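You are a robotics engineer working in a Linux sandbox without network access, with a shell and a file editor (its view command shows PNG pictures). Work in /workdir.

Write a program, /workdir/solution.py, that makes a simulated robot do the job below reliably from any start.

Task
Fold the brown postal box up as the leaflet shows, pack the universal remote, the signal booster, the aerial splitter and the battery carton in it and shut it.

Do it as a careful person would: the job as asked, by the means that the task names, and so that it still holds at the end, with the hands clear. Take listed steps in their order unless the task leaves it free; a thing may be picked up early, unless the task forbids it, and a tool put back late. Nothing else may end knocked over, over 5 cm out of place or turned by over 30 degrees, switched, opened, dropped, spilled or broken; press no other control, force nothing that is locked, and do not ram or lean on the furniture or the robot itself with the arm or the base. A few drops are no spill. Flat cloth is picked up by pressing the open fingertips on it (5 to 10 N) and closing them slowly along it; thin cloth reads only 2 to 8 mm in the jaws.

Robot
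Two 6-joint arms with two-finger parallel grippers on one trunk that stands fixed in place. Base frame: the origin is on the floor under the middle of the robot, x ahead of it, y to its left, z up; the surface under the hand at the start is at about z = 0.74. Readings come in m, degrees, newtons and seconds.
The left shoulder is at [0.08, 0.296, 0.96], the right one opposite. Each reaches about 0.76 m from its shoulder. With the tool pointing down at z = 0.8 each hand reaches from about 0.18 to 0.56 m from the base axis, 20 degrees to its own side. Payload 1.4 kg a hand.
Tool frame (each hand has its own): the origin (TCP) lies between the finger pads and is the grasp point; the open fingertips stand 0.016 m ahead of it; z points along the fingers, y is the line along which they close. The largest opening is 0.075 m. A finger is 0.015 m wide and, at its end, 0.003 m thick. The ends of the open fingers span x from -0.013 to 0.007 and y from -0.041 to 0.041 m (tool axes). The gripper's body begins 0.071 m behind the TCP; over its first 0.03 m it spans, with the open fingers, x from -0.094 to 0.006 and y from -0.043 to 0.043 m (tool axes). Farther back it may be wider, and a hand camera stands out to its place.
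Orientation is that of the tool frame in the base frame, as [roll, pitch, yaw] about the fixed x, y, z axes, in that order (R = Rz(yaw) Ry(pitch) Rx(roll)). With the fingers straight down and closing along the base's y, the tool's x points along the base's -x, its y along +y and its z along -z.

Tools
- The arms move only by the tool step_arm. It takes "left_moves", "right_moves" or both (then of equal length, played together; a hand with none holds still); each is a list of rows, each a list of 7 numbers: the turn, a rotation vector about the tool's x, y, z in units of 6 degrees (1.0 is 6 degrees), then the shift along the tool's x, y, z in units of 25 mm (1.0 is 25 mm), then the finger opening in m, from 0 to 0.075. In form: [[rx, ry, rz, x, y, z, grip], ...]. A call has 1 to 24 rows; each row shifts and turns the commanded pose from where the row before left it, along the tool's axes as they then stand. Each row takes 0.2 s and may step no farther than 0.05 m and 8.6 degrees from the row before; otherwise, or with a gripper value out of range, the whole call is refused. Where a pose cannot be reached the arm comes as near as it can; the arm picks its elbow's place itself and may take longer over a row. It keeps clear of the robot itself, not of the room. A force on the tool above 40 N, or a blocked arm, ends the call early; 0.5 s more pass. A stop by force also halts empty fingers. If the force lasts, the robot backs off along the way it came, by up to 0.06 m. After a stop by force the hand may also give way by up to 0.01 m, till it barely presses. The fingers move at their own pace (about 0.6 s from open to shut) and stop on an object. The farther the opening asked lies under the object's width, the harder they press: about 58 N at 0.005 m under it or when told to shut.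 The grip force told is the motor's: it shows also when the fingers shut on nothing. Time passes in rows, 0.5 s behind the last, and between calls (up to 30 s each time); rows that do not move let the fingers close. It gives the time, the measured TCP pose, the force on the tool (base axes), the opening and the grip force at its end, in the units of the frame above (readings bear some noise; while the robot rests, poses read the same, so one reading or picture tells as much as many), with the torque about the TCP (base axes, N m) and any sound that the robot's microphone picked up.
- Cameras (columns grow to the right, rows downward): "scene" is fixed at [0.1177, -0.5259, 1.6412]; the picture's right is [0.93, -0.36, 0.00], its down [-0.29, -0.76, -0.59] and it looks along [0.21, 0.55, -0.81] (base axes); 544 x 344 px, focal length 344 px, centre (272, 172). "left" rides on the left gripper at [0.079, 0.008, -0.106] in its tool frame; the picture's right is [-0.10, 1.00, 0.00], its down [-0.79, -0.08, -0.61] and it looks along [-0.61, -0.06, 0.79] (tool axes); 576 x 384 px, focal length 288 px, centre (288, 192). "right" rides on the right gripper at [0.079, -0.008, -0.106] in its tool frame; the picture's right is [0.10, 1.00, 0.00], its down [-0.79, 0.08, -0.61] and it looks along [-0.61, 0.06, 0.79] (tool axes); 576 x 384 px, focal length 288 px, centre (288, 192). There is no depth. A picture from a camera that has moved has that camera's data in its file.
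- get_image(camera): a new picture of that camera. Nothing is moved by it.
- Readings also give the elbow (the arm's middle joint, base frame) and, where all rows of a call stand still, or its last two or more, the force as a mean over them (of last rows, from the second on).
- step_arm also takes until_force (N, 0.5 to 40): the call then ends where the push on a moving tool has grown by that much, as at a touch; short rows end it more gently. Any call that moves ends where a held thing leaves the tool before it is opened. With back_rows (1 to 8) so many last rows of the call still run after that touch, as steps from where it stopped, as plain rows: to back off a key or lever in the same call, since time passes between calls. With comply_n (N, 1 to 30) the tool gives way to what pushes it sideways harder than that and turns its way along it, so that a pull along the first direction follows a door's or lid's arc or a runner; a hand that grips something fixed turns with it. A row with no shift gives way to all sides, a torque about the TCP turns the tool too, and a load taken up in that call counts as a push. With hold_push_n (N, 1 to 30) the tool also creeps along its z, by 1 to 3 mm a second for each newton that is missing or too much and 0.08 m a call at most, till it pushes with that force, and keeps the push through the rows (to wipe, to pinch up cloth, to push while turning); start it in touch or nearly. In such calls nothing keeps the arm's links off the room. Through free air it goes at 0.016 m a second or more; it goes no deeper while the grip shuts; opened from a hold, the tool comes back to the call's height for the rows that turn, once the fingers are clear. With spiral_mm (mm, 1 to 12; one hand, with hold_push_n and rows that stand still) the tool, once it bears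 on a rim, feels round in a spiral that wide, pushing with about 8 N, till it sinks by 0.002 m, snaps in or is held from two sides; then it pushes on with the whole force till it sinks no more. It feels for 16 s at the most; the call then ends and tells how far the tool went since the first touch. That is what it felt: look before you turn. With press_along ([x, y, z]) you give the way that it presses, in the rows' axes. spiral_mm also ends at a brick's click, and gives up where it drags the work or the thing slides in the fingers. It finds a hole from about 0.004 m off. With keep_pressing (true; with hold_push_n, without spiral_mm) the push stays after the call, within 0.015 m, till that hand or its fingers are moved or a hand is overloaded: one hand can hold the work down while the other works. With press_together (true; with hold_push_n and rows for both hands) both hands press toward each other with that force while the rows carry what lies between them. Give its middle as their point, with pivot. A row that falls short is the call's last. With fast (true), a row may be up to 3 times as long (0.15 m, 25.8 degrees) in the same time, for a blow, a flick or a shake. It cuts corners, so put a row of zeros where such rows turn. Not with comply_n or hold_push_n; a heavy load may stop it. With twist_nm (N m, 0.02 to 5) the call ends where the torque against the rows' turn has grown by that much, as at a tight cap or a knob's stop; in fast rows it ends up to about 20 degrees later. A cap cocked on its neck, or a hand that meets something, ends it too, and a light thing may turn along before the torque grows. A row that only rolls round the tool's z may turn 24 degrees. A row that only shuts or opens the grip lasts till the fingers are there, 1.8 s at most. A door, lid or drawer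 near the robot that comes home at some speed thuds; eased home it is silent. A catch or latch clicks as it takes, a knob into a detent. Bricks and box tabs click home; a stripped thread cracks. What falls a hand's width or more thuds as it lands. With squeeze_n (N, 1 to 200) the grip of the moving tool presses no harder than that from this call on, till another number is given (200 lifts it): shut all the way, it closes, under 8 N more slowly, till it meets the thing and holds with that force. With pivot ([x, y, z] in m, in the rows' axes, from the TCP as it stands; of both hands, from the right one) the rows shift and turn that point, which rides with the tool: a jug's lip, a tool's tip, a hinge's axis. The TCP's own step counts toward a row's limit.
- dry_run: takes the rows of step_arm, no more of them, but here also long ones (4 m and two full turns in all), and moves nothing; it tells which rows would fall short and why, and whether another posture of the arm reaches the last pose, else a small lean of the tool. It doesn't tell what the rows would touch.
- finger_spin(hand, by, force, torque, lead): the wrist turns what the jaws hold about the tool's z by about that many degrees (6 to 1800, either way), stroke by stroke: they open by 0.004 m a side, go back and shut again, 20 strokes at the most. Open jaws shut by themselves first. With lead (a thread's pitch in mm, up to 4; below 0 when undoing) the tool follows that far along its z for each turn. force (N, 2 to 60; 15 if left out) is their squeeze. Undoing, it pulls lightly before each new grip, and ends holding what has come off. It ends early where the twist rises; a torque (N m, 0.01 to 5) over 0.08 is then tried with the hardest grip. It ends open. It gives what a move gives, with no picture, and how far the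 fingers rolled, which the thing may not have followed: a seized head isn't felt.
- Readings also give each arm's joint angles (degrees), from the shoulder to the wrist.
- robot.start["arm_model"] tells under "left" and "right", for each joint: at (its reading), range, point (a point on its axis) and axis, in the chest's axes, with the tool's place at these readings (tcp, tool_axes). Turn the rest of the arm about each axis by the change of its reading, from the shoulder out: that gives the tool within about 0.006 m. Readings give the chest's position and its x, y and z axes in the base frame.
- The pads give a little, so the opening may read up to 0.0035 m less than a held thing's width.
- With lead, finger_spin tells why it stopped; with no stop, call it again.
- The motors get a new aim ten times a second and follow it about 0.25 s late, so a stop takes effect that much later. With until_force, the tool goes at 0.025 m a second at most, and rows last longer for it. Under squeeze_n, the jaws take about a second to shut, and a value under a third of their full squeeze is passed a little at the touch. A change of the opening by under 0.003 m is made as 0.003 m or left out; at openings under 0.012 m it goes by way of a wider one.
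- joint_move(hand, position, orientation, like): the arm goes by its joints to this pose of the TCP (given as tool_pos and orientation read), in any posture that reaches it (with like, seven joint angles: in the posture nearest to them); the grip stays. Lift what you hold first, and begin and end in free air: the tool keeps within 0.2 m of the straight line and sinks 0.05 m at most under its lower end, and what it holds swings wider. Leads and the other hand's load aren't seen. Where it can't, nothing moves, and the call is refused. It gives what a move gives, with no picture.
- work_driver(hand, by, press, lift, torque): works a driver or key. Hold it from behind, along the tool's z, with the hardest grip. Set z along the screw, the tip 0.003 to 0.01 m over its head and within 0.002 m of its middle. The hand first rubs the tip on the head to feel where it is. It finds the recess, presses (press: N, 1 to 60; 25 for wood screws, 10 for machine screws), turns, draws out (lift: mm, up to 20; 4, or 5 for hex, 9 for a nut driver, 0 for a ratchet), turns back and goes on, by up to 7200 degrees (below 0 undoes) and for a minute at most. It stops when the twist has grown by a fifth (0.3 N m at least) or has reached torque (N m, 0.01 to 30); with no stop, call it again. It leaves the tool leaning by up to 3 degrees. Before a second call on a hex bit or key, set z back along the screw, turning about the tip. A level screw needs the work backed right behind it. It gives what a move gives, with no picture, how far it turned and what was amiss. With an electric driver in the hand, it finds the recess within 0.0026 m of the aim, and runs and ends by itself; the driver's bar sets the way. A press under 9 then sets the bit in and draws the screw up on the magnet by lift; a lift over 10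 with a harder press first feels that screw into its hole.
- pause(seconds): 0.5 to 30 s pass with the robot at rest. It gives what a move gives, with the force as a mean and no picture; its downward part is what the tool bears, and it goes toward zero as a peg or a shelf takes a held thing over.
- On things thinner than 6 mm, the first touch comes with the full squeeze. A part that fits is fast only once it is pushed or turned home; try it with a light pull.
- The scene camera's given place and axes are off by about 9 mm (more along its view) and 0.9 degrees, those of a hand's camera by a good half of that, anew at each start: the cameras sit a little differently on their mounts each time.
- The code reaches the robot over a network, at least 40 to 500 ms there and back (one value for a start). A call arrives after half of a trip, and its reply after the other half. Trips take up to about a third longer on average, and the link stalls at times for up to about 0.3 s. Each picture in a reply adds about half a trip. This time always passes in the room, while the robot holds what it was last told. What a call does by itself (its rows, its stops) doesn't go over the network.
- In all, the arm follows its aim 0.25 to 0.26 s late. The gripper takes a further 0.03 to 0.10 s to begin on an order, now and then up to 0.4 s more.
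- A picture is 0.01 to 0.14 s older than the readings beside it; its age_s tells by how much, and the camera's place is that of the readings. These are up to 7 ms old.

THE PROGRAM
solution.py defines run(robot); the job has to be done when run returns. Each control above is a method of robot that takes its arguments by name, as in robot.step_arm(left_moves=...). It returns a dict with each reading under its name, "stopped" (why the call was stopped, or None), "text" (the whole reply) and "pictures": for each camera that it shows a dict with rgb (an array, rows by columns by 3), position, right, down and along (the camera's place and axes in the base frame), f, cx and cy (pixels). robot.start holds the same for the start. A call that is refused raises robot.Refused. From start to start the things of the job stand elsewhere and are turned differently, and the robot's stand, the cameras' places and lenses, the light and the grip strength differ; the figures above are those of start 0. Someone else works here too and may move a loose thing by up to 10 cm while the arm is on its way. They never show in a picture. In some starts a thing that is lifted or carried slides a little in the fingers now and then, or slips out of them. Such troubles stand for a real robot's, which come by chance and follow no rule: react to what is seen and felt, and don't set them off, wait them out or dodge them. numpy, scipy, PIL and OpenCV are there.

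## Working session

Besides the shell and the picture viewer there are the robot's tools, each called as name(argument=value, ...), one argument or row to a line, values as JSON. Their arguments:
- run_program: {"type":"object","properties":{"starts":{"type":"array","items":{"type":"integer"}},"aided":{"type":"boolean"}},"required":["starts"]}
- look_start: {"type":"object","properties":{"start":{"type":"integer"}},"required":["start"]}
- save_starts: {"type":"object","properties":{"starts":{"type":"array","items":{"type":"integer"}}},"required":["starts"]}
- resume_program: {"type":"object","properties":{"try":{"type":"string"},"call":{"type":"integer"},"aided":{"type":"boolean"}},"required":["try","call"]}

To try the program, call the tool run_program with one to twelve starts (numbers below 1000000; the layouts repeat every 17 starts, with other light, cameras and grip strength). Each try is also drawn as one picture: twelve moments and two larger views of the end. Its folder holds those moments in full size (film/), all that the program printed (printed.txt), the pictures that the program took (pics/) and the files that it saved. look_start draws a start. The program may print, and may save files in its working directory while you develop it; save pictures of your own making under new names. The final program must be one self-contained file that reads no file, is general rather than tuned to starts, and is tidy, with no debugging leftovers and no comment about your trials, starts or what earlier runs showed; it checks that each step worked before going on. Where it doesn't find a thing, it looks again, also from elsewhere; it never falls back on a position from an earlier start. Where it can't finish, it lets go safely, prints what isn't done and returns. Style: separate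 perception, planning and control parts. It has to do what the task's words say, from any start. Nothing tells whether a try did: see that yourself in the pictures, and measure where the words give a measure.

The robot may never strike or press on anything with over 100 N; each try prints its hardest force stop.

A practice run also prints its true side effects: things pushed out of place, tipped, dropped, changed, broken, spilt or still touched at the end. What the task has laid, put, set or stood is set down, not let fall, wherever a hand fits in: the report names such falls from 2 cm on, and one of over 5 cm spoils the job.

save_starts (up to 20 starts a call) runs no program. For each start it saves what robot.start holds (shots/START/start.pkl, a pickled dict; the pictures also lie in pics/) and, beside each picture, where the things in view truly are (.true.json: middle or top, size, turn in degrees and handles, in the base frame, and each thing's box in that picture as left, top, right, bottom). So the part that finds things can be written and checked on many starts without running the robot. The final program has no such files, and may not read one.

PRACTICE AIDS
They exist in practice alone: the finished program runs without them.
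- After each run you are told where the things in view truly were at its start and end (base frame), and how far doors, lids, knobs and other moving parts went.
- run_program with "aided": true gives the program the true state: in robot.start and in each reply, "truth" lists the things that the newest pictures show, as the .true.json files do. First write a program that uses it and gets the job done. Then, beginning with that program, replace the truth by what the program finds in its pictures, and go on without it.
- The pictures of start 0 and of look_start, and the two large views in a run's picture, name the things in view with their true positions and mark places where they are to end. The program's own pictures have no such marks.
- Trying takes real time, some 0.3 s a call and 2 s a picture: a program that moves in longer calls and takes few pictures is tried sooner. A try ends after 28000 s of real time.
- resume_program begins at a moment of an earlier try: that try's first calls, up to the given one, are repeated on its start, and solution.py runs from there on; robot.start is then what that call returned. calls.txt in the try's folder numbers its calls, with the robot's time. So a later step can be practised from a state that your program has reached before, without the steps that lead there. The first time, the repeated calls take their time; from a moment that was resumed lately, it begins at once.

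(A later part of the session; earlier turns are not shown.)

run_program(
  starts=[27,29,31,32,33,41,42,43],
  aided=true,
)

```text
start 27: the program ran to its end; ended at 915 s after 480 calls; force stops 0; side effects: none; picture: runs/063_start27/film.png
truly, at the start (base frame, m): brown postal box middle [0.477, 0.044, 0.741], turned -22.0 degrees; universal remote middle [0.414, 0.37, 0.749], turned 121.0 degrees; brown postal box inside top [0.478, 0.046, 0.743], turned -22.0 degrees; signal booster middle [0.53, -0.235, 0.751], turned -69.0 degrees; aerial splitter middle [0.345, -0.188, 0.748], turned -57.0 degrees; battery carton middle [0.513, 0.482, 0.748], turned -163.0 degrees; brown postal box left back ear middle [0.398, 0.189, 0.741], turned to 0.0 degrees (shut 90.0, open 0.0); brown postal box left front ear middle [0.32, -0.01, 0.741], turned to -0.0 degrees (shut 90.0, open 0.0); brown postal box left lid wing middle [0.446, 0.282, 0.741], turned to 0.0 degrees (shut 90.0, open 0.0); brown postal box left side middle [0.36, 0.09, 0.741], turned to 0.0 degrees (shut 90.0, open 0.0); brown postal box inner wall middle [0.418, -0.106, 0.741], turned to -0.0 degrees (shut 90.0, open 0.0); brown postal box wall top middle [0.428, -0.081, 0.741], turned to -0.0 degrees (shut 90.0, open 0.0); brown postal box front wall middle [0.438, -0.055, 0.741], turned to -0.0 degrees (shut 90.0, open 0.0); brown postal box back wall middle [0.516, 0.143, 0.741], turned to -0.0 degrees (shut 90.0, open 0.0); brown postal box lid middle [0.553, 0.237, 0.741], turned to 0.0 degrees (shut 90.0, open 0.0); brown postal box lid flap middle [0.588, 0.327, 0.741], turned to 0.0 degrees (shut 90.0, open 0.0)
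truly, at the end (base frame, m): brown postal box wall top middle [0.391, -0.131, 0.791], turned to 90.4 degrees (shut 90.0, open 0.0); brown postal box front wall middle [0.391, -0.134, 0.766], turned to 89.4 degrees (shut 90.0, open 0.0); brown postal box inner wall middle [0.391, -0.127, 0.766], turned to 88.7 degrees (shut 90.0, open 0.0); brown postal box lid flap middle [0.392, -0.123, 0.768], turned to 87.7 degrees (shut 90.0, open 0.0); brown postal box left side middle [0.294, -0.047, 0.766], turned to 89.8 degrees (shut 90.0, open 0.0); brown postal box left lid wing middle [0.299, -0.044, 0.77], turned to 91.2 degrees (shut 90.0, open 0.0); brown postal box lid middle [0.395, -0.046, 0.789], turned to 92.3 degrees (shut 90.0, open 0.0); brown postal box back wall middle [0.399, 0.03, 0.766], turned to 88.7 degrees (shut 90.0, open 0.0); brown postal box right side middle [0.497, -0.057, 0.766], turned to 89.3 degrees (shut 90.0, open 0.0)
truly, parts that move: brown postal box left back ear turns from 90 (shut) to 0 (open) degrees: 0 at the start, -69.5 to 164 on the way, 89.5 at the end; brown postal box left front ear turns from 90 (shut) to 0 (open) degrees: -0 at the start, -69.5 to 169.4 on the way, 89.6 at the end; brown postal box left lid wing turns from 90 (shut) to 0 (open) degrees: 0 at the start, 0 to 164.1 on the way, 91.2 at the end; brown postal box left side turns from 90 (shut) to 0 (open) degrees: 0 at the start, 0 to 158.2 on the way, 89.8 at the end; brown postal box inner wall turns from 90 (shut) to 0 (open) degrees: -0 at the start, -0 to 109.8 on the way, 88.7 at the end; brown postal box wall top turns from 90 (shut) to 0 (open) degrees: -0 at the start, -0 to 97.5 on the way, 90.4 at the end; brown postal box front wall turns from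 90 (shut) to 0 (open) degrees: -0 at the start, -0.1 to 90.6 on the way, 89.4 at the end; brown postal box back wall turns from 90 (shut) to 0 (open) degrees: -0 at the start, -0 to 90.5 on the way, 88.7 at the end
OK 13 ['[405] packing the signal booster: the signal booster is not seen to lie in the box'] wing+=91 bear+=90 side+=90 inner=89 lid=92 rim=90 back=89 flap=88 front=89 fear+=90 bear-=90 wing-=97 side-=89 fear-=90

start 29: the program ran to its end; ended at 718 s after 429 calls; force stops 0; side effects: none; picture: runs/063_start29/film.png
truly, at the start (base frame, m): brown postal box middle [0.376, -0.057, 0.741], turned 168.0 degrees; universal remote middle [0.489, 0.348, 0.749], turned -30.0 degrees; brown postal box inside top [0.376, -0.059, 0.743], turned 168.0 degrees; signal booster middle [0.447, -0.497, 0.751], turned 140.0 degrees; aerial splitter middle [0.31, -0.442, 0.748], turned 18.0 degrees; battery carton middle [0.216, 0.128, 0.748], turned 5.0 degrees; brown postal box lid middle [0.334, -0.26, 0.741], turned to 0.0 degrees (shut 90.0, open 0.0); brown postal box back wall middle [0.354, -0.161, 0.741], turned to -0.0 degrees (shut 90.0, open 0.0); brown postal box right lid wing middle [0.22, -0.239, 0.741], turned to 0.0 degrees (shut 90.0, open 0.0); brown postal box lid flap middle [0.314, -0.354, 0.741], turned to 0.0 degrees (shut 90.0, open 0.0); brown postal box right back ear middle [0.231, -0.135, 0.741], turned to 0.0 degrees (shut 90.0, open 0.0); brown postal box left lid wing middle [0.447, -0.287, 0.741], turned to 0.0 degrees (shut 90.0, open 0.0); brown postal box left back ear middle [0.478, -0.186, 0.741], turned to 0.0 degrees (shut 90.0, open 0.0); brown postal box right side middle [0.253, -0.031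, 0.741], turned to 0.0 degrees (shut 90.0, open 0.0); brown postal box left side middle [0.5, -0.083, 0.741], turned to 0.0 degrees (shut 90.0, open 0.0); brown postal box front wall middle [0.398, 0.047, 0.741], turned to -0.0 degrees (shut 90.0, open 0.0)
truly, at the end (base frame, m): brown postal box middle [0.415, 0.056, 0.741], turned -179.0 degrees; universal remote middle [0.42, 0.086, 0.752], turned -88.0 degrees; brown postal box inside top [0.415, 0.055, 0.743], turned -179.0 degrees; brown postal box wall top middle [0.414, 0.135, 0.79], turned to 91.5 degrees (shut 90.0, open 0.0); brown postal box front wall middle [0.414, 0.138, 0.766], turned to 89.4 degrees (shut 90.0, open 0.0); brown postal box inner wall middle [0.414, 0.131, 0.766], turned to 87.7 degrees (shut 90.0, open 0.0); brown postal box lid flap middle [0.414, 0.126, 0.768], turned to 86.5 degrees (shut 90.0, open 0.0); brown postal box right side middle [0.313, 0.054, 0.766], turned to 89.4 degrees (shut 90.0, open 0.0); brown postal box right lid wing middle [0.318, 0.05, 0.771], turned to 90.8 degrees (shut 90.0, open 0.0); brown postal box lid middle [0.415, 0.049, 0.79], turned to 93.2 degrees (shut 90.0, open 0.0); brown postal box back wall middle [0.417, -0.026, 0.766], turned to 87.5 degrees (shut 90.0, open 0.0); brown postal box left side middle [0.517, 0.058, 0.766], turned to 89.7 degrees (shut 90.0, open 0.0)
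truly, parts that move: brown postal box lid turns from 90 (shut) to 0 (open) degrees: 0 at the start, 0 to 93.2 on the way, 93.2 at the end; brown postal box back wall turns from 90 (shut) to 0 (open) degrees: -0 at the start, -0.1 to 90.5 on the way, 87.5 at the end; brown postal box right lid wing turns from 90 (shut) to 0 (open) degrees: 0 at the start, 0 to 169 on the way, 90.8 at the end; brown postal box lid flap turns from 90 (shut) to 0 (open) degrees: 0 at the start, 0 to 121.8 on the way, 86.5 at the end; brown postal box right back ear turns from 90 (shut) to 0 (open) degrees: 0 at the start, -70 to 161.8 on the way, 89.4 at the end; brown postal box left lid wing turns from 90 (shut) to 0 (open) degrees: 0 at the start, 0 to 172 on the way, 95.8 at the end; brown postal box left back ear turns from 90 (shut) to 0 (open) degrees: 0 at the start, -74.5 to 169.4 on the way, 89.4 at the end; brown postal box right side turns from 90 (shut) to 0 (open) degrees: 0 at the start, 0 to 158.3 on the way, 89.4 at the end
OK 13 [] flap=86 lid=93 wing+=91 wing-=96 back=88 bear+=89 bear-=89 inner=88 fear+=90 rim=92 side+=89 front=89 side-=90 fear-=90

start 31: the program ran to its end; ended at 833 s after 405 calls; force stops 0; side effects: none; picture: runs/063_start31/film.png
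truly, at the start (base frame, m): brown postal box middle [0.422, -0.027, 0.741], turned 158.0 degrees; universal remote middle [0.444, 0.287, 0.749], turned -119.0 degrees; brown postal box inside top [0.421, -0.028, 0.743], turned 158.0 degrees; signal booster middle [0.436, -0.39, 0.751], turned 3.0 degrees; aerial splitter middle [0.388, -0.526, 0.748], turned 155.0 degrees; battery carton middle [0.574, 0.4, 0.748], turned -130.0 degrees; brown postal box right front ear middle [0.346, 0.12, 0.741], turned to -0.0 degrees (shut 90.0, open 0.0); brown postal box right side middle [0.305, 0.021, 0.741], turned to 0.0 degrees (shut 90.0, open 0.0); brown postal box front wall middle [0.462, 0.072, 0.741], turned to -0.0 degrees (shut 90.0, open 0.0); brown postal box wall top middle [0.473, 0.097, 0.741], turned to -0.0 degrees (shut 90.0, open 0.0); brown postal box inner wall middle [0.483, 0.123, 0.741], turned to -0.0 degrees (shut 90.0, open 0.0); brown postal box right back ear middle [0.265, -0.077, 0.741], turned to 0.0 degrees (shut 90.0, open 0.0); brown postal box back wall middle [0.382, -0.125, 0.741], turned to -0.0 degrees (shut 90.0, open 0.0); brown postal box right lid wing middle [0.235, -0.178, 0.741], turned to 0.0 degrees (shut 90.0, open 0.0); brown postal box lid middle [0.343, -0.219, 0.741], turned to -0.0 degrees (shut 90.0, open 0.0); brown postal box lid flap middle [0.307, -0.308, 0.741], turned to 0.0 degrees (shut 90.0, open 0.0)
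truly, at the end (base frame, m): brown postal box middle [0.397, 0.046, 0.741], turned 179.0 degrees; universal remote middle [0.401, 0.077, 0.752], turned -92.0 degrees; brown postal box inside top [0.397, 0.044, 0.743], turned 179.0 degrees; signal booster middle [0.442, 0.016, 0.754], turned 91.0 degrees; battery carton middle [0.377, 0.02, 0.751], turned 179.0 degrees; brown postal box wall top middle [0.399, 0.125, 0.79], turned to 90.6 degrees (shut 90.0, open 0.0); brown postal box front wall middle [0.399, 0.128, 0.766], turned to 89.4 degrees (shut 90.0, open 0.0); brown postal box lid flap middle [0.399, 0.116, 0.768], turned to 86.5 degrees (shut 90.0, open 0.0); brown postal box lid middle [0.397, 0.039, 0.79], turned to 93.2 degrees (shut 90.0, open 0.0); brown postal box back wall middle [0.396, -0.036, 0.766], turned to 87.5 degrees (shut 90.0, open 0.0); brown postal box left side middle [0.499, 0.044, 0.766], turned to 89.3 degrees (shut 90.0, open 0.0)
truly, parts that move: brown postal box right front ear turns from 90 (shut) to 0 (open) degrees: -0 at the start, -69.2 to 170.5 on the way, 89.6 at the end; brown postal box right side turns from 90 (shut) to 0 (open) degrees: 0 at the start, 0 to 158.1 on the way, 90 at the end; brown postal box front wall turns from 90 (shut) to 0 (open) degrees: -0 at the start, -0 to 90.6 on the way, 89.4 at the end; brown postal box wall top turns from 90 (shut) to 0 (open) degrees: -0 at the start, -0 to 98.2 on the way, 90.6 at the end; brown postal box inner wall turns from 90 (shut) to 0 (open) degrees: -0 at the start, -0 to 109.9 on the way, 88.6 at the end; brown postal box right back ear turns from 90 (shut) to 0 (open) degrees: 0 at the start, -69.2 to 162.4 on the way, 89.4 at the end; brown postal box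 back wall turns from 90 (shut) to 0 (open) degrees: -0 at the start, -0.1 to 90.5 on the way, 87.5 at the end; brown postal box right lid wing turns from 90 (shut) to 0 (open) degrees: 0 at the start, 0 to 168.2 on the way, 92.2 at the end
OK 13 [] flap=86 lid=93 wing+=92 wing-=97 fear+=90 back=88 bear+=89 bear-=89 inner=89 rim=91 side+=90 front=89 side-=89 fear-=90

start 32: the program ran to its end; ended at 757 s after 454 calls; force stops 0; side effects: none; picture: runs/063_start32/film.png
truly, at the start (base frame, m): brown postal box middle [0.413, 0.113, 0.741], turned 155.0 degrees; brown postal box inside top [0.412, 0.111, 0.743], turned 155.0 degrees; signal booster middle [0.303, -0.401, 0.751], turned 35.0 degrees; aerial splitter middle [0.413, -0.323, 0.748], turned -12.0 degrees; battery carton middle [0.234, 0.238, 0.748], turned 162.0 degrees; brown postal box right side middle [0.298, 0.165, 0.741], turned to 0.0 degrees (shut 90.0, open 0.0); brown postal box right front ear middle [0.343, 0.263, 0.741], turned to -0.0 degrees (shut 90.0, open 0.0); brown postal box front wall middle [0.457, 0.209, 0.741], turned to -0.0 degrees (shut 90.0, open 0.0); brown postal box wall top middle [0.469, 0.235, 0.741], turned to -0.0 degrees (shut 90.0, open 0.0); brown postal box inner wall middle [0.48, 0.259, 0.741], turned to -0.0 degrees (shut 90.0, open 0.0); brown postal box right back ear middle [0.255, 0.069, 0.741], turned to 0.0 degrees (shut 90.0, open 0.0); brown postal box back wall middle [0.369, 0.016, 0.741], turned to -0.0 degrees (shut 90.0, open 0.0); brown postal box left side middle [0.528, 0.06, 0.741], turned to 0.0 degrees (shut 90.0, open 0.0); brown postal box left front ear middle [0.572, 0.158, 0.741], turned to -0.0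 degrees (shut 90.0, open 0.0); brown postal box right lid wing middle [0.22, -0.03, 0.741], turned to 0.0 degrees (shut 90.0, open 0.0); brown postal box left back ear middle [0.484, -0.036, 0.741], turned to 0.0 degrees (shut 90.0, open 0.0)
truly, at the end (base frame, m): brown postal box middle [0.399, 0.031, 0.741], turned 179.0 degrees; universal remote middle [0.399, 0.062, 0.752], turned 89.0 degrees; brown postal box inside top [0.399, 0.029, 0.743], turned 179.0 degrees; brown postal box wall top middle [0.4, 0.109, 0.79], turned to 92.6 degrees (shut 90.0, open 0.0); brown postal box front wall middle [0.4, 0.113, 0.766], turned to 89.4 degrees (shut 90.0, open 0.0); brown postal box inner wall middle [0.4, 0.106, 0.766], turned to 86.5 degrees (shut 90.0, open 0.0); brown postal box lid flap middle [0.4, 0.101, 0.77], turned to 86.8 degrees (shut 90.0, open 0.0); brown postal box right side middle [0.297, 0.033, 0.766], turned to 89.8 degrees (shut 90.0, open 0.0); brown postal box right lid wing middle [0.302, 0.029, 0.771], turned to 90.3 degrees (shut 90.0, open 0.0); brown postal box lid middle [0.398, 0.024, 0.79], turned to 92.8 degrees (shut 90.0, open 0.0); brown postal box back wall middle [0.397, -0.052, 0.766], turned to 87.5 degrees (shut 90.0, open 0.0); brown postal box left side middle [0.5, 0.029, 0.766], turned to 89.9 degrees (shut 90.0, open 0.0)
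truly, parts that move: brown postal box right side turns from 90 (shut) to 0 (open) degrees: 0 at the start, 0 to 157.7 on the way, 89.8 at the end; brown postal box right front ear turns from 90 (shut) to 0 (open) degrees: -0 at the start, -68 to 166.9 on the way, 89.6 at the end; brown postal box front wall turns from 90 (shut) to 0 (open) degrees: -0 at the start, -0 to 90.5 on the way, 89.4 at the end; brown postal box wall top turns from 90 (shut) to 0 (open) degrees: -0 at the start, -0 to 98 on the way, 92.6 at the end; brown postal box inner wall turns from 90 (shut) to 0 (open) degrees: -0 at the start, -0 to 110.1 on the way, 86.5 at the end; brown postal box right back ear turns from 90 (shut) to 0 (open) degrees: 0 at the start, -68 to 158.4 on the way, 89.4 at the end; brown postal box back wall turns from 90 (shut) to 0 (open) degrees: -0 at the start, -0.1 to 90.5 on the way, 87.5 at the end; brown postal box left side turns from 90 (shut) to 0 (open) degrees: 0 at the start, -0.1 to 158.9 on the way, 89.9 at the end
OK 13 [] fear+=90 side+=90 flap=87 rim=93 front=89 inner=86 wing-=96 lid=93 bear+=89 wing+=90 back=88 side-=90 bear-=89 fear-=90

start 33: the program ran to its end; ended at 438 s after 258 calls; force stops 1, the hardest at 40 N; side effects: none; picture: runs/063_start33/film.png
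truly, at the start (base frame, m): brown postal box middle [0.477, 0.02, 0.741], turned -155.0 degrees; universal remote middle [0.419, 0.284, 0.749], turned -83.0 degrees; brown postal box inside top [0.478, 0.018, 0.743], turned -155.0 degrees; signal booster middle [0.662, -0.392, 0.751], turned 103.0 degrees; aerial splitter middle [0.515, -0.357, 0.748], turned -169.0 degrees; battery carton middle [0.57, 0.285, 0.748], turned -81.0 degrees; brown postal box right front ear middle [0.317, 0.063, 0.741], turned to -0.0 degrees (shut 90.0, open 0.0); brown postal box wall top middle [0.42, 0.141, 0.741], turned to -0.0 degrees (shut 90.0, open 0.0); brown postal box inner wall middle [0.408, 0.166, 0.741], turned to -0.0 degrees (shut 90.0, open 0.0); brown postal box front wall middle [0.431, 0.116, 0.741], turned to -0.0 degrees (shut 90.0, open 0.0); brown postal box right back ear middle [0.408, -0.13, 0.741], turned to 0.0 degrees (shut 90.0, open 0.0); brown postal box right side middle [0.363, -0.034, 0.741], turned to 0.0 degrees (shut 90.0, open 0.0); brown postal box right lid wing middle [0.462, -0.22, 0.741], turned to 0.0 degrees (shut 90.0, open 0.0); brown postal box back wall middle [0.523, -0.076, 0.741], turned to -0.0 degrees (shut 90.0, open 0.0); brown postal box left front ear middle [0.545, 0.171, 0.741], turned to -0.0 degrees (shut 90.0, open 0.0); brown postal box lid middle [0.566, -0.167, 0.741], turned to 0.0 degrees (shut 90.0, open 0.0)
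truly, at the end (base frame, m): brown postal box middle [0.406, 0.055, 0.742], turned -177.0 degrees; universal remote middle [0.407, 0.353, 0.749], turned -86.0 degrees; brown postal box inside top [0.406, 0.053, 0.743], turned -177.0 degrees; signal booster middle [0.662, -0.392, 0.751], turned 103.0 degrees; aerial splitter middle [0.515, -0.357, 0.748], turned -169.0 degrees; battery carton middle [0.57, 0.285, 0.748], turned -81.0 degrees; brown postal box lid flap middle [0.42, -0.248, 0.742], turned to 0.1 degrees (shut 90.0, open 0.0); brown postal box right lid wing middle [0.3, -0.161, 0.742], turned to 0.1 degrees (shut 90.0, open 0.0); brown postal box inner wall middle [0.398, 0.216, 0.742], turned to -0.0 degrees (shut 90.0, open 0.0); brown postal box right front ear middle [0.328, 0.131, 0.768], turned to 88.2 degrees (shut 90.0, open 0.0); brown postal box wall top middle [0.399, 0.189, 0.742], turned to -0.0 degrees (shut 90.0, open 0.0); brown postal box lid middle [0.416, -0.152, 0.741], turned to 0.0 degrees (shut 90.0, open 0.0); brown postal box front wall middle [0.401, 0.161, 0.742], turned to 0.1 degrees (shut 90.0, open 0.0); brown postal box right back ear middle [0.329, -0.044, 0.768], turned to 52.2 degrees (shut 90.0, open 0.0); brown postal box left front ear middle [0.476, 0.138, 0.768], turned to 87.9 degrees (shut 90.0, open 0.0); brown postal box right side middle [0.302, 0.05, 0.766], turned to 85.3 degrees (shut 90.0, open 0.0)
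truly, parts that move: brown postal box right front ear turns from 90 (shut) to 0 (open) degrees: -0 at the start, -69.8 to 163.7 on the way, 88.2 at the end; brown postal box wall top turns from 90 (shut) to 0 (open) degrees: -0 at the start, -0 to -0 on the way, -0 at the end; brown postal box inner wall turns from 90 (shut) to 0 (open) degrees: -0 at the start, -0 to -0 on the way, -0 at the end; brown postal box front wall turns from 90 (shut) to 0 (open) degrees: -0 at the start, -0 to 0.2 on the way, 0.1 at the end; brown postal box right back ear turns from 90 (shut) to 0 (open) degrees: 0 at the start, -69.8 to 84.4 on the way, 52.2 at the end; brown postal box right side turns from 90 (shut) to 0 (open) degrees: 0 at the start, 0 to 158.3 on the way, 85.3 at the end; brown postal box right lid wing turns from 90 (shut) to 0 (open) degrees: 0 at the start, 0 to 0.1 on the way, 0.1 at the end; brown postal box back wall turns from 90 (shut) to 0 (open) degrees: -0 at the start, -0 to -0 on the way, -0 at the end
FAILED 3 ['[168] folding the ears in: stopped in row 22 (left hand): the force on the tool passed its limit at 40 N (the readin', '[200] folding the ears in: the box is not where, or not as, it was last seen', '[221] folding the ears in: the box is not where, or not as, it was last seen', '[251] folding the ears in: the box is not where, or not as, it was last seen']

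start 41: the program ran to its end; ended at 921 s after 430 calls; force stops 0; side effects: none; picture: runs/063_start41/film.png
truly, at the start (base frame, m): brown postal box middle [0.467, -0.047, 0.741], turned -179.0 degrees; universal remote middle [0.653, 0.247, 0.749], turned -47.0 degrees; brown postal box inside top [0.467, -0.048, 0.743], turned -179.0 degrees; signal booster middle [0.535, -0.536, 0.751], turned 4.0 degrees; aerial splitter middle [0.481, -0.442, 0.748], turned 26.0 degrees; battery carton middle [0.398, 0.268, 0.748], turned 91.0 degrees; brown postal box right front ear middle [0.339, 0.059, 0.741], turned to -0.0 degrees (shut 90.0, open 0.0); brown postal box right lid wing middle [0.354, -0.259, 0.741], turned to 0.0 degrees (shut 90.0, open 0.0); brown postal box right back ear middle [0.342, -0.154, 0.741], turned to 0.0 degrees (shut 90.0, open 0.0); brown postal box right side middle [0.34, -0.048, 0.741], turned to 0.0 degrees (shut 90.0, open 0.0); brown postal box wall top middle [0.465, 0.087, 0.741], turned to -0.0 degrees (shut 90.0, open 0.0); brown postal box front wall middle [0.465, 0.06, 0.741], turned to -0.0 degrees (shut 90.0, open 0.0); brown postal box inner wall middle [0.464, 0.115, 0.741], turned to -0.0 degrees (shut 90.0, open 0.0); brown postal box lid middle [0.47, -0.254, 0.741], turned to 0.0 degrees (shut 90.0, open 0.0); brown postal box back wall middle [0.468, -0.153, 0.741], turned to -0.0 degrees (shut 90.0, open 0.0); brown postal box lid flap middle [0.471, -0.35, 0.741], turned to 0.0 degrees (shut 90.0, open 0.0)
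truly, at the end (base frame, m): brown postal box middle [0.392, 0.005, 0.742], turned -179.0 degrees; universal remote middle [0.653, 0.247, 0.749], turned -47.0 degrees; brown postal box inside top [0.392, 0.004, 0.743], turned -179.0 degrees; signal booster middle [0.535, -0.536, 0.751], turned 4.0 degrees; aerial splitter middle [0.481, -0.442, 0.748], turned 26.0 degrees; battery carton middle [0.398, 0.268, 0.748], turned 91.0 degrees; brown postal box lid flap middle [0.395, -0.298, 0.742], turned to 0.0 degrees (shut 90.0, open 0.0); brown postal box right lid wing middle [0.278, -0.206, 0.742], turned to 0.1 degrees (shut 90.0, open 0.0); brown postal box lid middle [0.394, -0.202, 0.742], turned to -0.0 degrees (shut 90.0, open 0.0); brown postal box wall top middle [0.39, 0.118, 0.783], turned to 34.1 degrees (shut 90.0, open 0.0); brown postal box inner wall middle [0.391, 0.096, 0.795], turned to 74.5 degrees (shut 90.0, open 0.0); brown postal box right front ear middle [0.319, 0.083, 0.766], turned to 90.3 degrees (shut 90.0, open 0.0); brown postal box front wall middle [0.391, 0.103, 0.761], turned to 50.6 degrees (shut 90.0, open 0.0); brown postal box right back ear middle [0.319, -0.074, 0.766], turned to 90.2 degrees (shut 90.0, open 0.0); brown postal box left lid wing middle [0.51, -0.204, 0.742], turned to 0.1 degrees (shut 90.0, open 0.0); brown postal box back wall middle [0.393, -0.101, 0.742], turned to 0.0 degrees (shut 90.0, open 0.0)
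truly, parts that move: brown postal box right front ear turns from 90 (shut) to 0 (open) degrees: -0 at the start, -72.2 to 162.8 on the way, 90.3 at the end; brown postal box right lid wing turns from 90 (shut) to 0 (open) degrees: 0 at the start, 0 to 0.1 on the way, 0.1 at the end; brown postal box right back ear turns from 90 (shut) to 0 (open) degrees: 0 at the start, -72.1 to 162.5 on the way, 90.2 at the end; brown postal box right side turns from 90 (shut) to 0 (open) degrees: 0 at the start, 0 to 159 on the way, 90.8 at the end; brown postal box wall top turns from 90 (shut) to 0 (open) degrees: -0 at the start, -0 to 60.2 on the way, 34.1 at the end; brown postal box front wall turns from 90 (shut) to 0 (open) degrees: -0 at the start, -0.1 to 90.6 on the way, 50.6 at the end; brown postal box inner wall turns from 90 (shut) to 0 (open) degrees: -0 at the start, -0 to 133.9 on the way, 74.5 at the end; brown postal box lid turns from 90 (shut) to 0 (open) degrees: 0 at the start, 0 to 0 on the way, -0 at the end
FAILED 5 ['[242] folding and locking the front wall: the tabs of the front wall are not home', '[305] folding and locking the front wall: the tabs of the front wall are not home', '[365] folding and locking the front wall: the tabs of the front wall are not home', '[428] folding and locking the front wall: the tabs of the front wall are not home']

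start 42: the program ran to its end; ended at 832 s after 446 calls; force stops 1, the hardest at 49 N; side effects: none; picture: runs/063_start42/film.png
truly, at the start (base frame, m): brown postal box middle [0.484, -0.038, 0.741], turned 166.0 degrees; universal remote middle [0.585, 0.243, 0.749], turned -122.0 degrees; brown postal box inside top [0.484, -0.04, 0.743], turned 166.0 degrees; signal booster middle [0.361, -0.453, 0.751], turned -3.0 degrees; aerial splitter middle [0.636, -0.262, 0.748], turned -102.0 degrees; battery carton middle [0.351, 0.227, 0.748], turned 82.0 degrees; brown postal box right side middle [0.362, -0.007, 0.741], turned to 0.0 degrees (shut 90.0, open 0.0); brown postal box right front ear middle [0.389, 0.097, 0.741], turned to -0.0 degrees (shut 90.0, open 0.0); brown postal box right back ear middle [0.336, -0.109, 0.741], turned to 0.0 degrees (shut 90.0, open 0.0); brown postal box right lid wing middle [0.32, -0.213, 0.741], turned to 0.0 degrees (shut 90.0, open 0.0); brown postal box back wall middle [0.458, -0.141, 0.741], turned to -0.0 degrees (shut 90.0, open 0.0); brown postal box lid middle [0.433, -0.239, 0.741], turned to 0.0 degrees (shut 90.0, open 0.0); brown postal box front wall middle [0.511, 0.065, 0.741], turned to -0.0 degrees (shut 90.0, open 0.0); brown postal box lid flap middle [0.409, -0.332, 0.741], turned to 0.0 degrees (shut 90.0, open 0.0); brown postal box wall top middle [0.518, 0.092, 0.741], turned to -0.0 degrees (shut 90.0, open 0.0); brown postal box inner wall middle [0.524, 0.119, 0.741], turned to -0.0 degrees (shut 90.0, open 0.0)
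truly, at the end (base frame, m): brown postal box middle [0.388, 0.044, 0.741], turned -180.0 degrees; universal remote middle [0.396, 0.075, 0.752], turned -90.0 degrees; brown postal box inside top [0.388, 0.042, 0.743], turned -180.0 degrees; signal booster middle [0.437, 0.012, 0.754], turned 90.0 degrees; aerial splitter middle [0.328, 0.018, 0.751], turned -91.0 degrees; battery carton middle [0.37, 0.015, 0.751], turned 180.0 degrees; brown postal box wall top middle [0.388, 0.123, 0.79], turned to 92.0 degrees (shut 90.0, open 0.0); brown postal box front wall middle [0.388, 0.126, 0.766], turned to 89.4 degrees (shut 90.0, open 0.0); brown postal box inner wall middle [0.388, 0.119, 0.766], turned to 87.2 degrees (shut 90.0, open 0.0); brown postal box lid flap middle [0.388, 0.114, 0.77], turned to 87.0 degrees (shut 90.0, open 0.0); brown postal box right side middle [0.286, 0.044, 0.766], turned to 89.4 degrees (shut 90.0, open 0.0); brown postal box right lid wing middle [0.292, 0.04, 0.771], turned to 91.1 degrees (shut 90.0, open 0.0); brown postal box lid middle [0.388, 0.037, 0.79], turned to 92.7 degrees (shut 90.0, open 0.0); brown postal box back wall middle [0.388, -0.039, 0.766], turned to 87.4 degrees (shut 90.0, open 0.0); brown postal box left side middle [0.49, 0.044, 0.766], turned to 89.7 degrees (shut 90.0, open 0.0)
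truly, parts that move: brown postal box right side turns from 90 (shut) to 0 (open) degrees: 0 at the start, 0 to 157.9 on the way, 89.4 at the end; brown postal box right front ear turns from 90 (shut) to 0 (open) degrees: -0 at the start, -68.5 to 169.3 on the way, 89.6 at the end; brown postal box right back ear turns from 90 (shut) to 0 (open) degrees: 0 at the start, -68.5 to 161.9 on the way, 89.4 at the end; brown postal box right lid wing turns from 90 (shut) to 0 (open) degrees: 0 at the start, 0 to 166 on the way, 91.1 at the end; brown postal box back wall turns from 90 (shut) to 0 (open) degrees: -0 at the start, -0.1 to 90.5 on the way, 87.4 at the end; brown postal box lid turns from 90 (shut) to 0 (open) degrees: 0 at the start, -0.1 to 92.7 on the way, 92.7 at the end; brown postal box front wall turns from 90 (shut) to 0 (open) degrees: -0 at the start, -0.1 to 90.5 on the way, 89.4 at the end; brown postal box lid flap turns from 90 (shut) to 0 (open) degrees: 0 at the start, 0 to 125.3 on the way, 87 at the end
OK 13 ['[92] raising the far side: stopped in row 11 (left hand): the force on the tool passed its limit at 49 N (the readi', '[94] freeing the hands: the left arm cannot reach [0.5 0.1 0.9]', '[96] freeing the hands: the left arm cannot reach [0.5 0.  0.9]', '[97] freeing the hands: the left arm cannot reach [0.5 0.  0.9]'] wing+=91 flap=87 lid=93 bear+=89 back=87 fear+=90 wing-=96 inner=87 rim=92 side+=89 bear-=89 front=89 side-=90 fear-=90

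start 43: the program ran to its end; ended at 800 s after 402 calls; force stops 0; side effects: none; picture: runs/063_start43/film.png
truly, at the start (base frame, m): brown postal box middle [0.499, 0.039, 0.741], turned 167.0 degrees; universal remote middle [0.713, 0.33, 0.749], turned 151.0 degrees; brown postal box inside top [0.499, 0.038, 0.743], turned 167.0 degrees; signal booster middle [0.583, -0.364, 0.751], turned 38.0 degrees; aerial splitter middle [0.352, -0.393, 0.748], turned 171.0 degrees; battery carton middle [0.468, 0.328, 0.748], turned -60.0 degrees; brown postal box right front ear middle [0.401, 0.173, 0.741], turned to -0.0 degrees (shut 90.0, open 0.0); brown postal box right side middle [0.376, 0.069, 0.741], turned to 0.0 degrees (shut 90.0, open 0.0); brown postal box front wall middle [0.524, 0.143, 0.741], turned to -0.0 degrees (shut 90.0, open 0.0); brown postal box wall top middle [0.53, 0.17, 0.741], turned to -0.0 degrees (shut 90.0, open 0.0); brown postal box inner wall middle [0.536, 0.197, 0.741], turned to -0.0 degrees (shut 90.0, open 0.0); brown postal box right back ear middle [0.352, -0.034, 0.741], turned to 0.0 degrees (shut 90.0, open 0.0); brown postal box back wall middle [0.474, -0.064, 0.741], turned to -0.0 degrees (shut 90.0, open 0.0); brown postal box left front ear middle [0.646, 0.115, 0.741], turned to -0.0 degrees (shut 90.0, open 0.0); brown postal box lid flap middle [0.428, -0.256, 0.741], turned to 0.0 degrees (shut 90.0, open 0.0); brown postal box right lid wing middle [0.337, -0.138, 0.741], turned to 0.0 degrees (shut 90.0, open 0.0)
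truly, at the end (base frame, m): brown postal box middle [0.386, 0.038, 0.741], turned 179.0 degrees; universal remote middle [0.39, 0.068, 0.752], turned 90.0 degrees; brown postal box inside top [0.386, 0.037, 0.743], turned 179.0 degrees; brown postal box wall top middle [0.387, 0.117, 0.791], turned to 90.4 degrees (shut 90.0, open 0.0); brown postal box front wall middle [0.387, 0.12, 0.766], turned to 89.4 degrees (shut 90.0, open 0.0); brown postal box lid flap middle [0.387, 0.109, 0.768], turned to 88.8 degrees (shut 90.0, open 0.0); brown postal box right side middle [0.285, 0.04, 0.766], turned to 89.7 degrees (shut 90.0, open 0.0); brown postal box lid middle [0.386, 0.033, 0.789], turned to 91.3 degrees (shut 90.0, open 0.0); brown postal box back wall middle [0.385, -0.043, 0.766], turned to 89.7 degrees (shut 90.0, open 0.0); brown postal box left side middle [0.488, 0.037, 0.766], turned to 89.3 degrees (shut 90.0, open 0.0)
truly, parts that move: brown postal box right front ear turns from 90 (shut) to 0 (open) degrees: -0 at the start, -69.1 to 164.3 on the way, 89.6 at the end; brown postal box right side turns from 90 (shut) to 0 (open) degrees: 0 at the start, 0 to 158 on the way, 89.7 at the end; brown postal box front wall turns from 90 (shut) to 0 (open) degrees: -0 at the start, -0.1 to 90.5 on the way, 89.4 at the end; brown postal box wall top turns from 90 (shut) to 0 (open) degrees: -0 at the start, -0 to 98 on the way, 90.4 at the end; brown postal box inner wall turns from 90 (shut) to 0 (open) degrees: -0 at the start, -0 to 110.2 on the way, 88.8 at the end; brown postal box right back ear turns from 90 (shut) to 0 (open) degrees: 0 at the start, -69.1 to 163.2 on the way, 89.6 at the end; brown postal box back wall turns from 90 (shut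) to 0 (open) degrees: -0 at the start, -0.1 to 90.5 on the way, 89.7 at the end; brown postal box left front ear turns from 90 (shut) to 0 (open) degrees: -0 at the start, -44.6 to 168 on the way, 89.6 at the end
OK 13 [] flap=89 fear+=90 wing+=90 lid=91 side+=90 inner=89 rim=90 bear+=90 front=89 wing-=89 back=90 bear-=90 side-=89 fear-=90
```

```bash
cd /workdir; ls; wc -l src/*.py
```

```text
backup
dev
pics
runs
shots
solution.py
src
start0
tmp
  217 src/control.py
  471 src/folding.py
   96 src/geometry.py
  166 src/handling.py
   89 src/job.py
  146 src/models.py
  443 src/perception.py
  238 src/planning.py
  143 src/surveying.py
 2009 total
```

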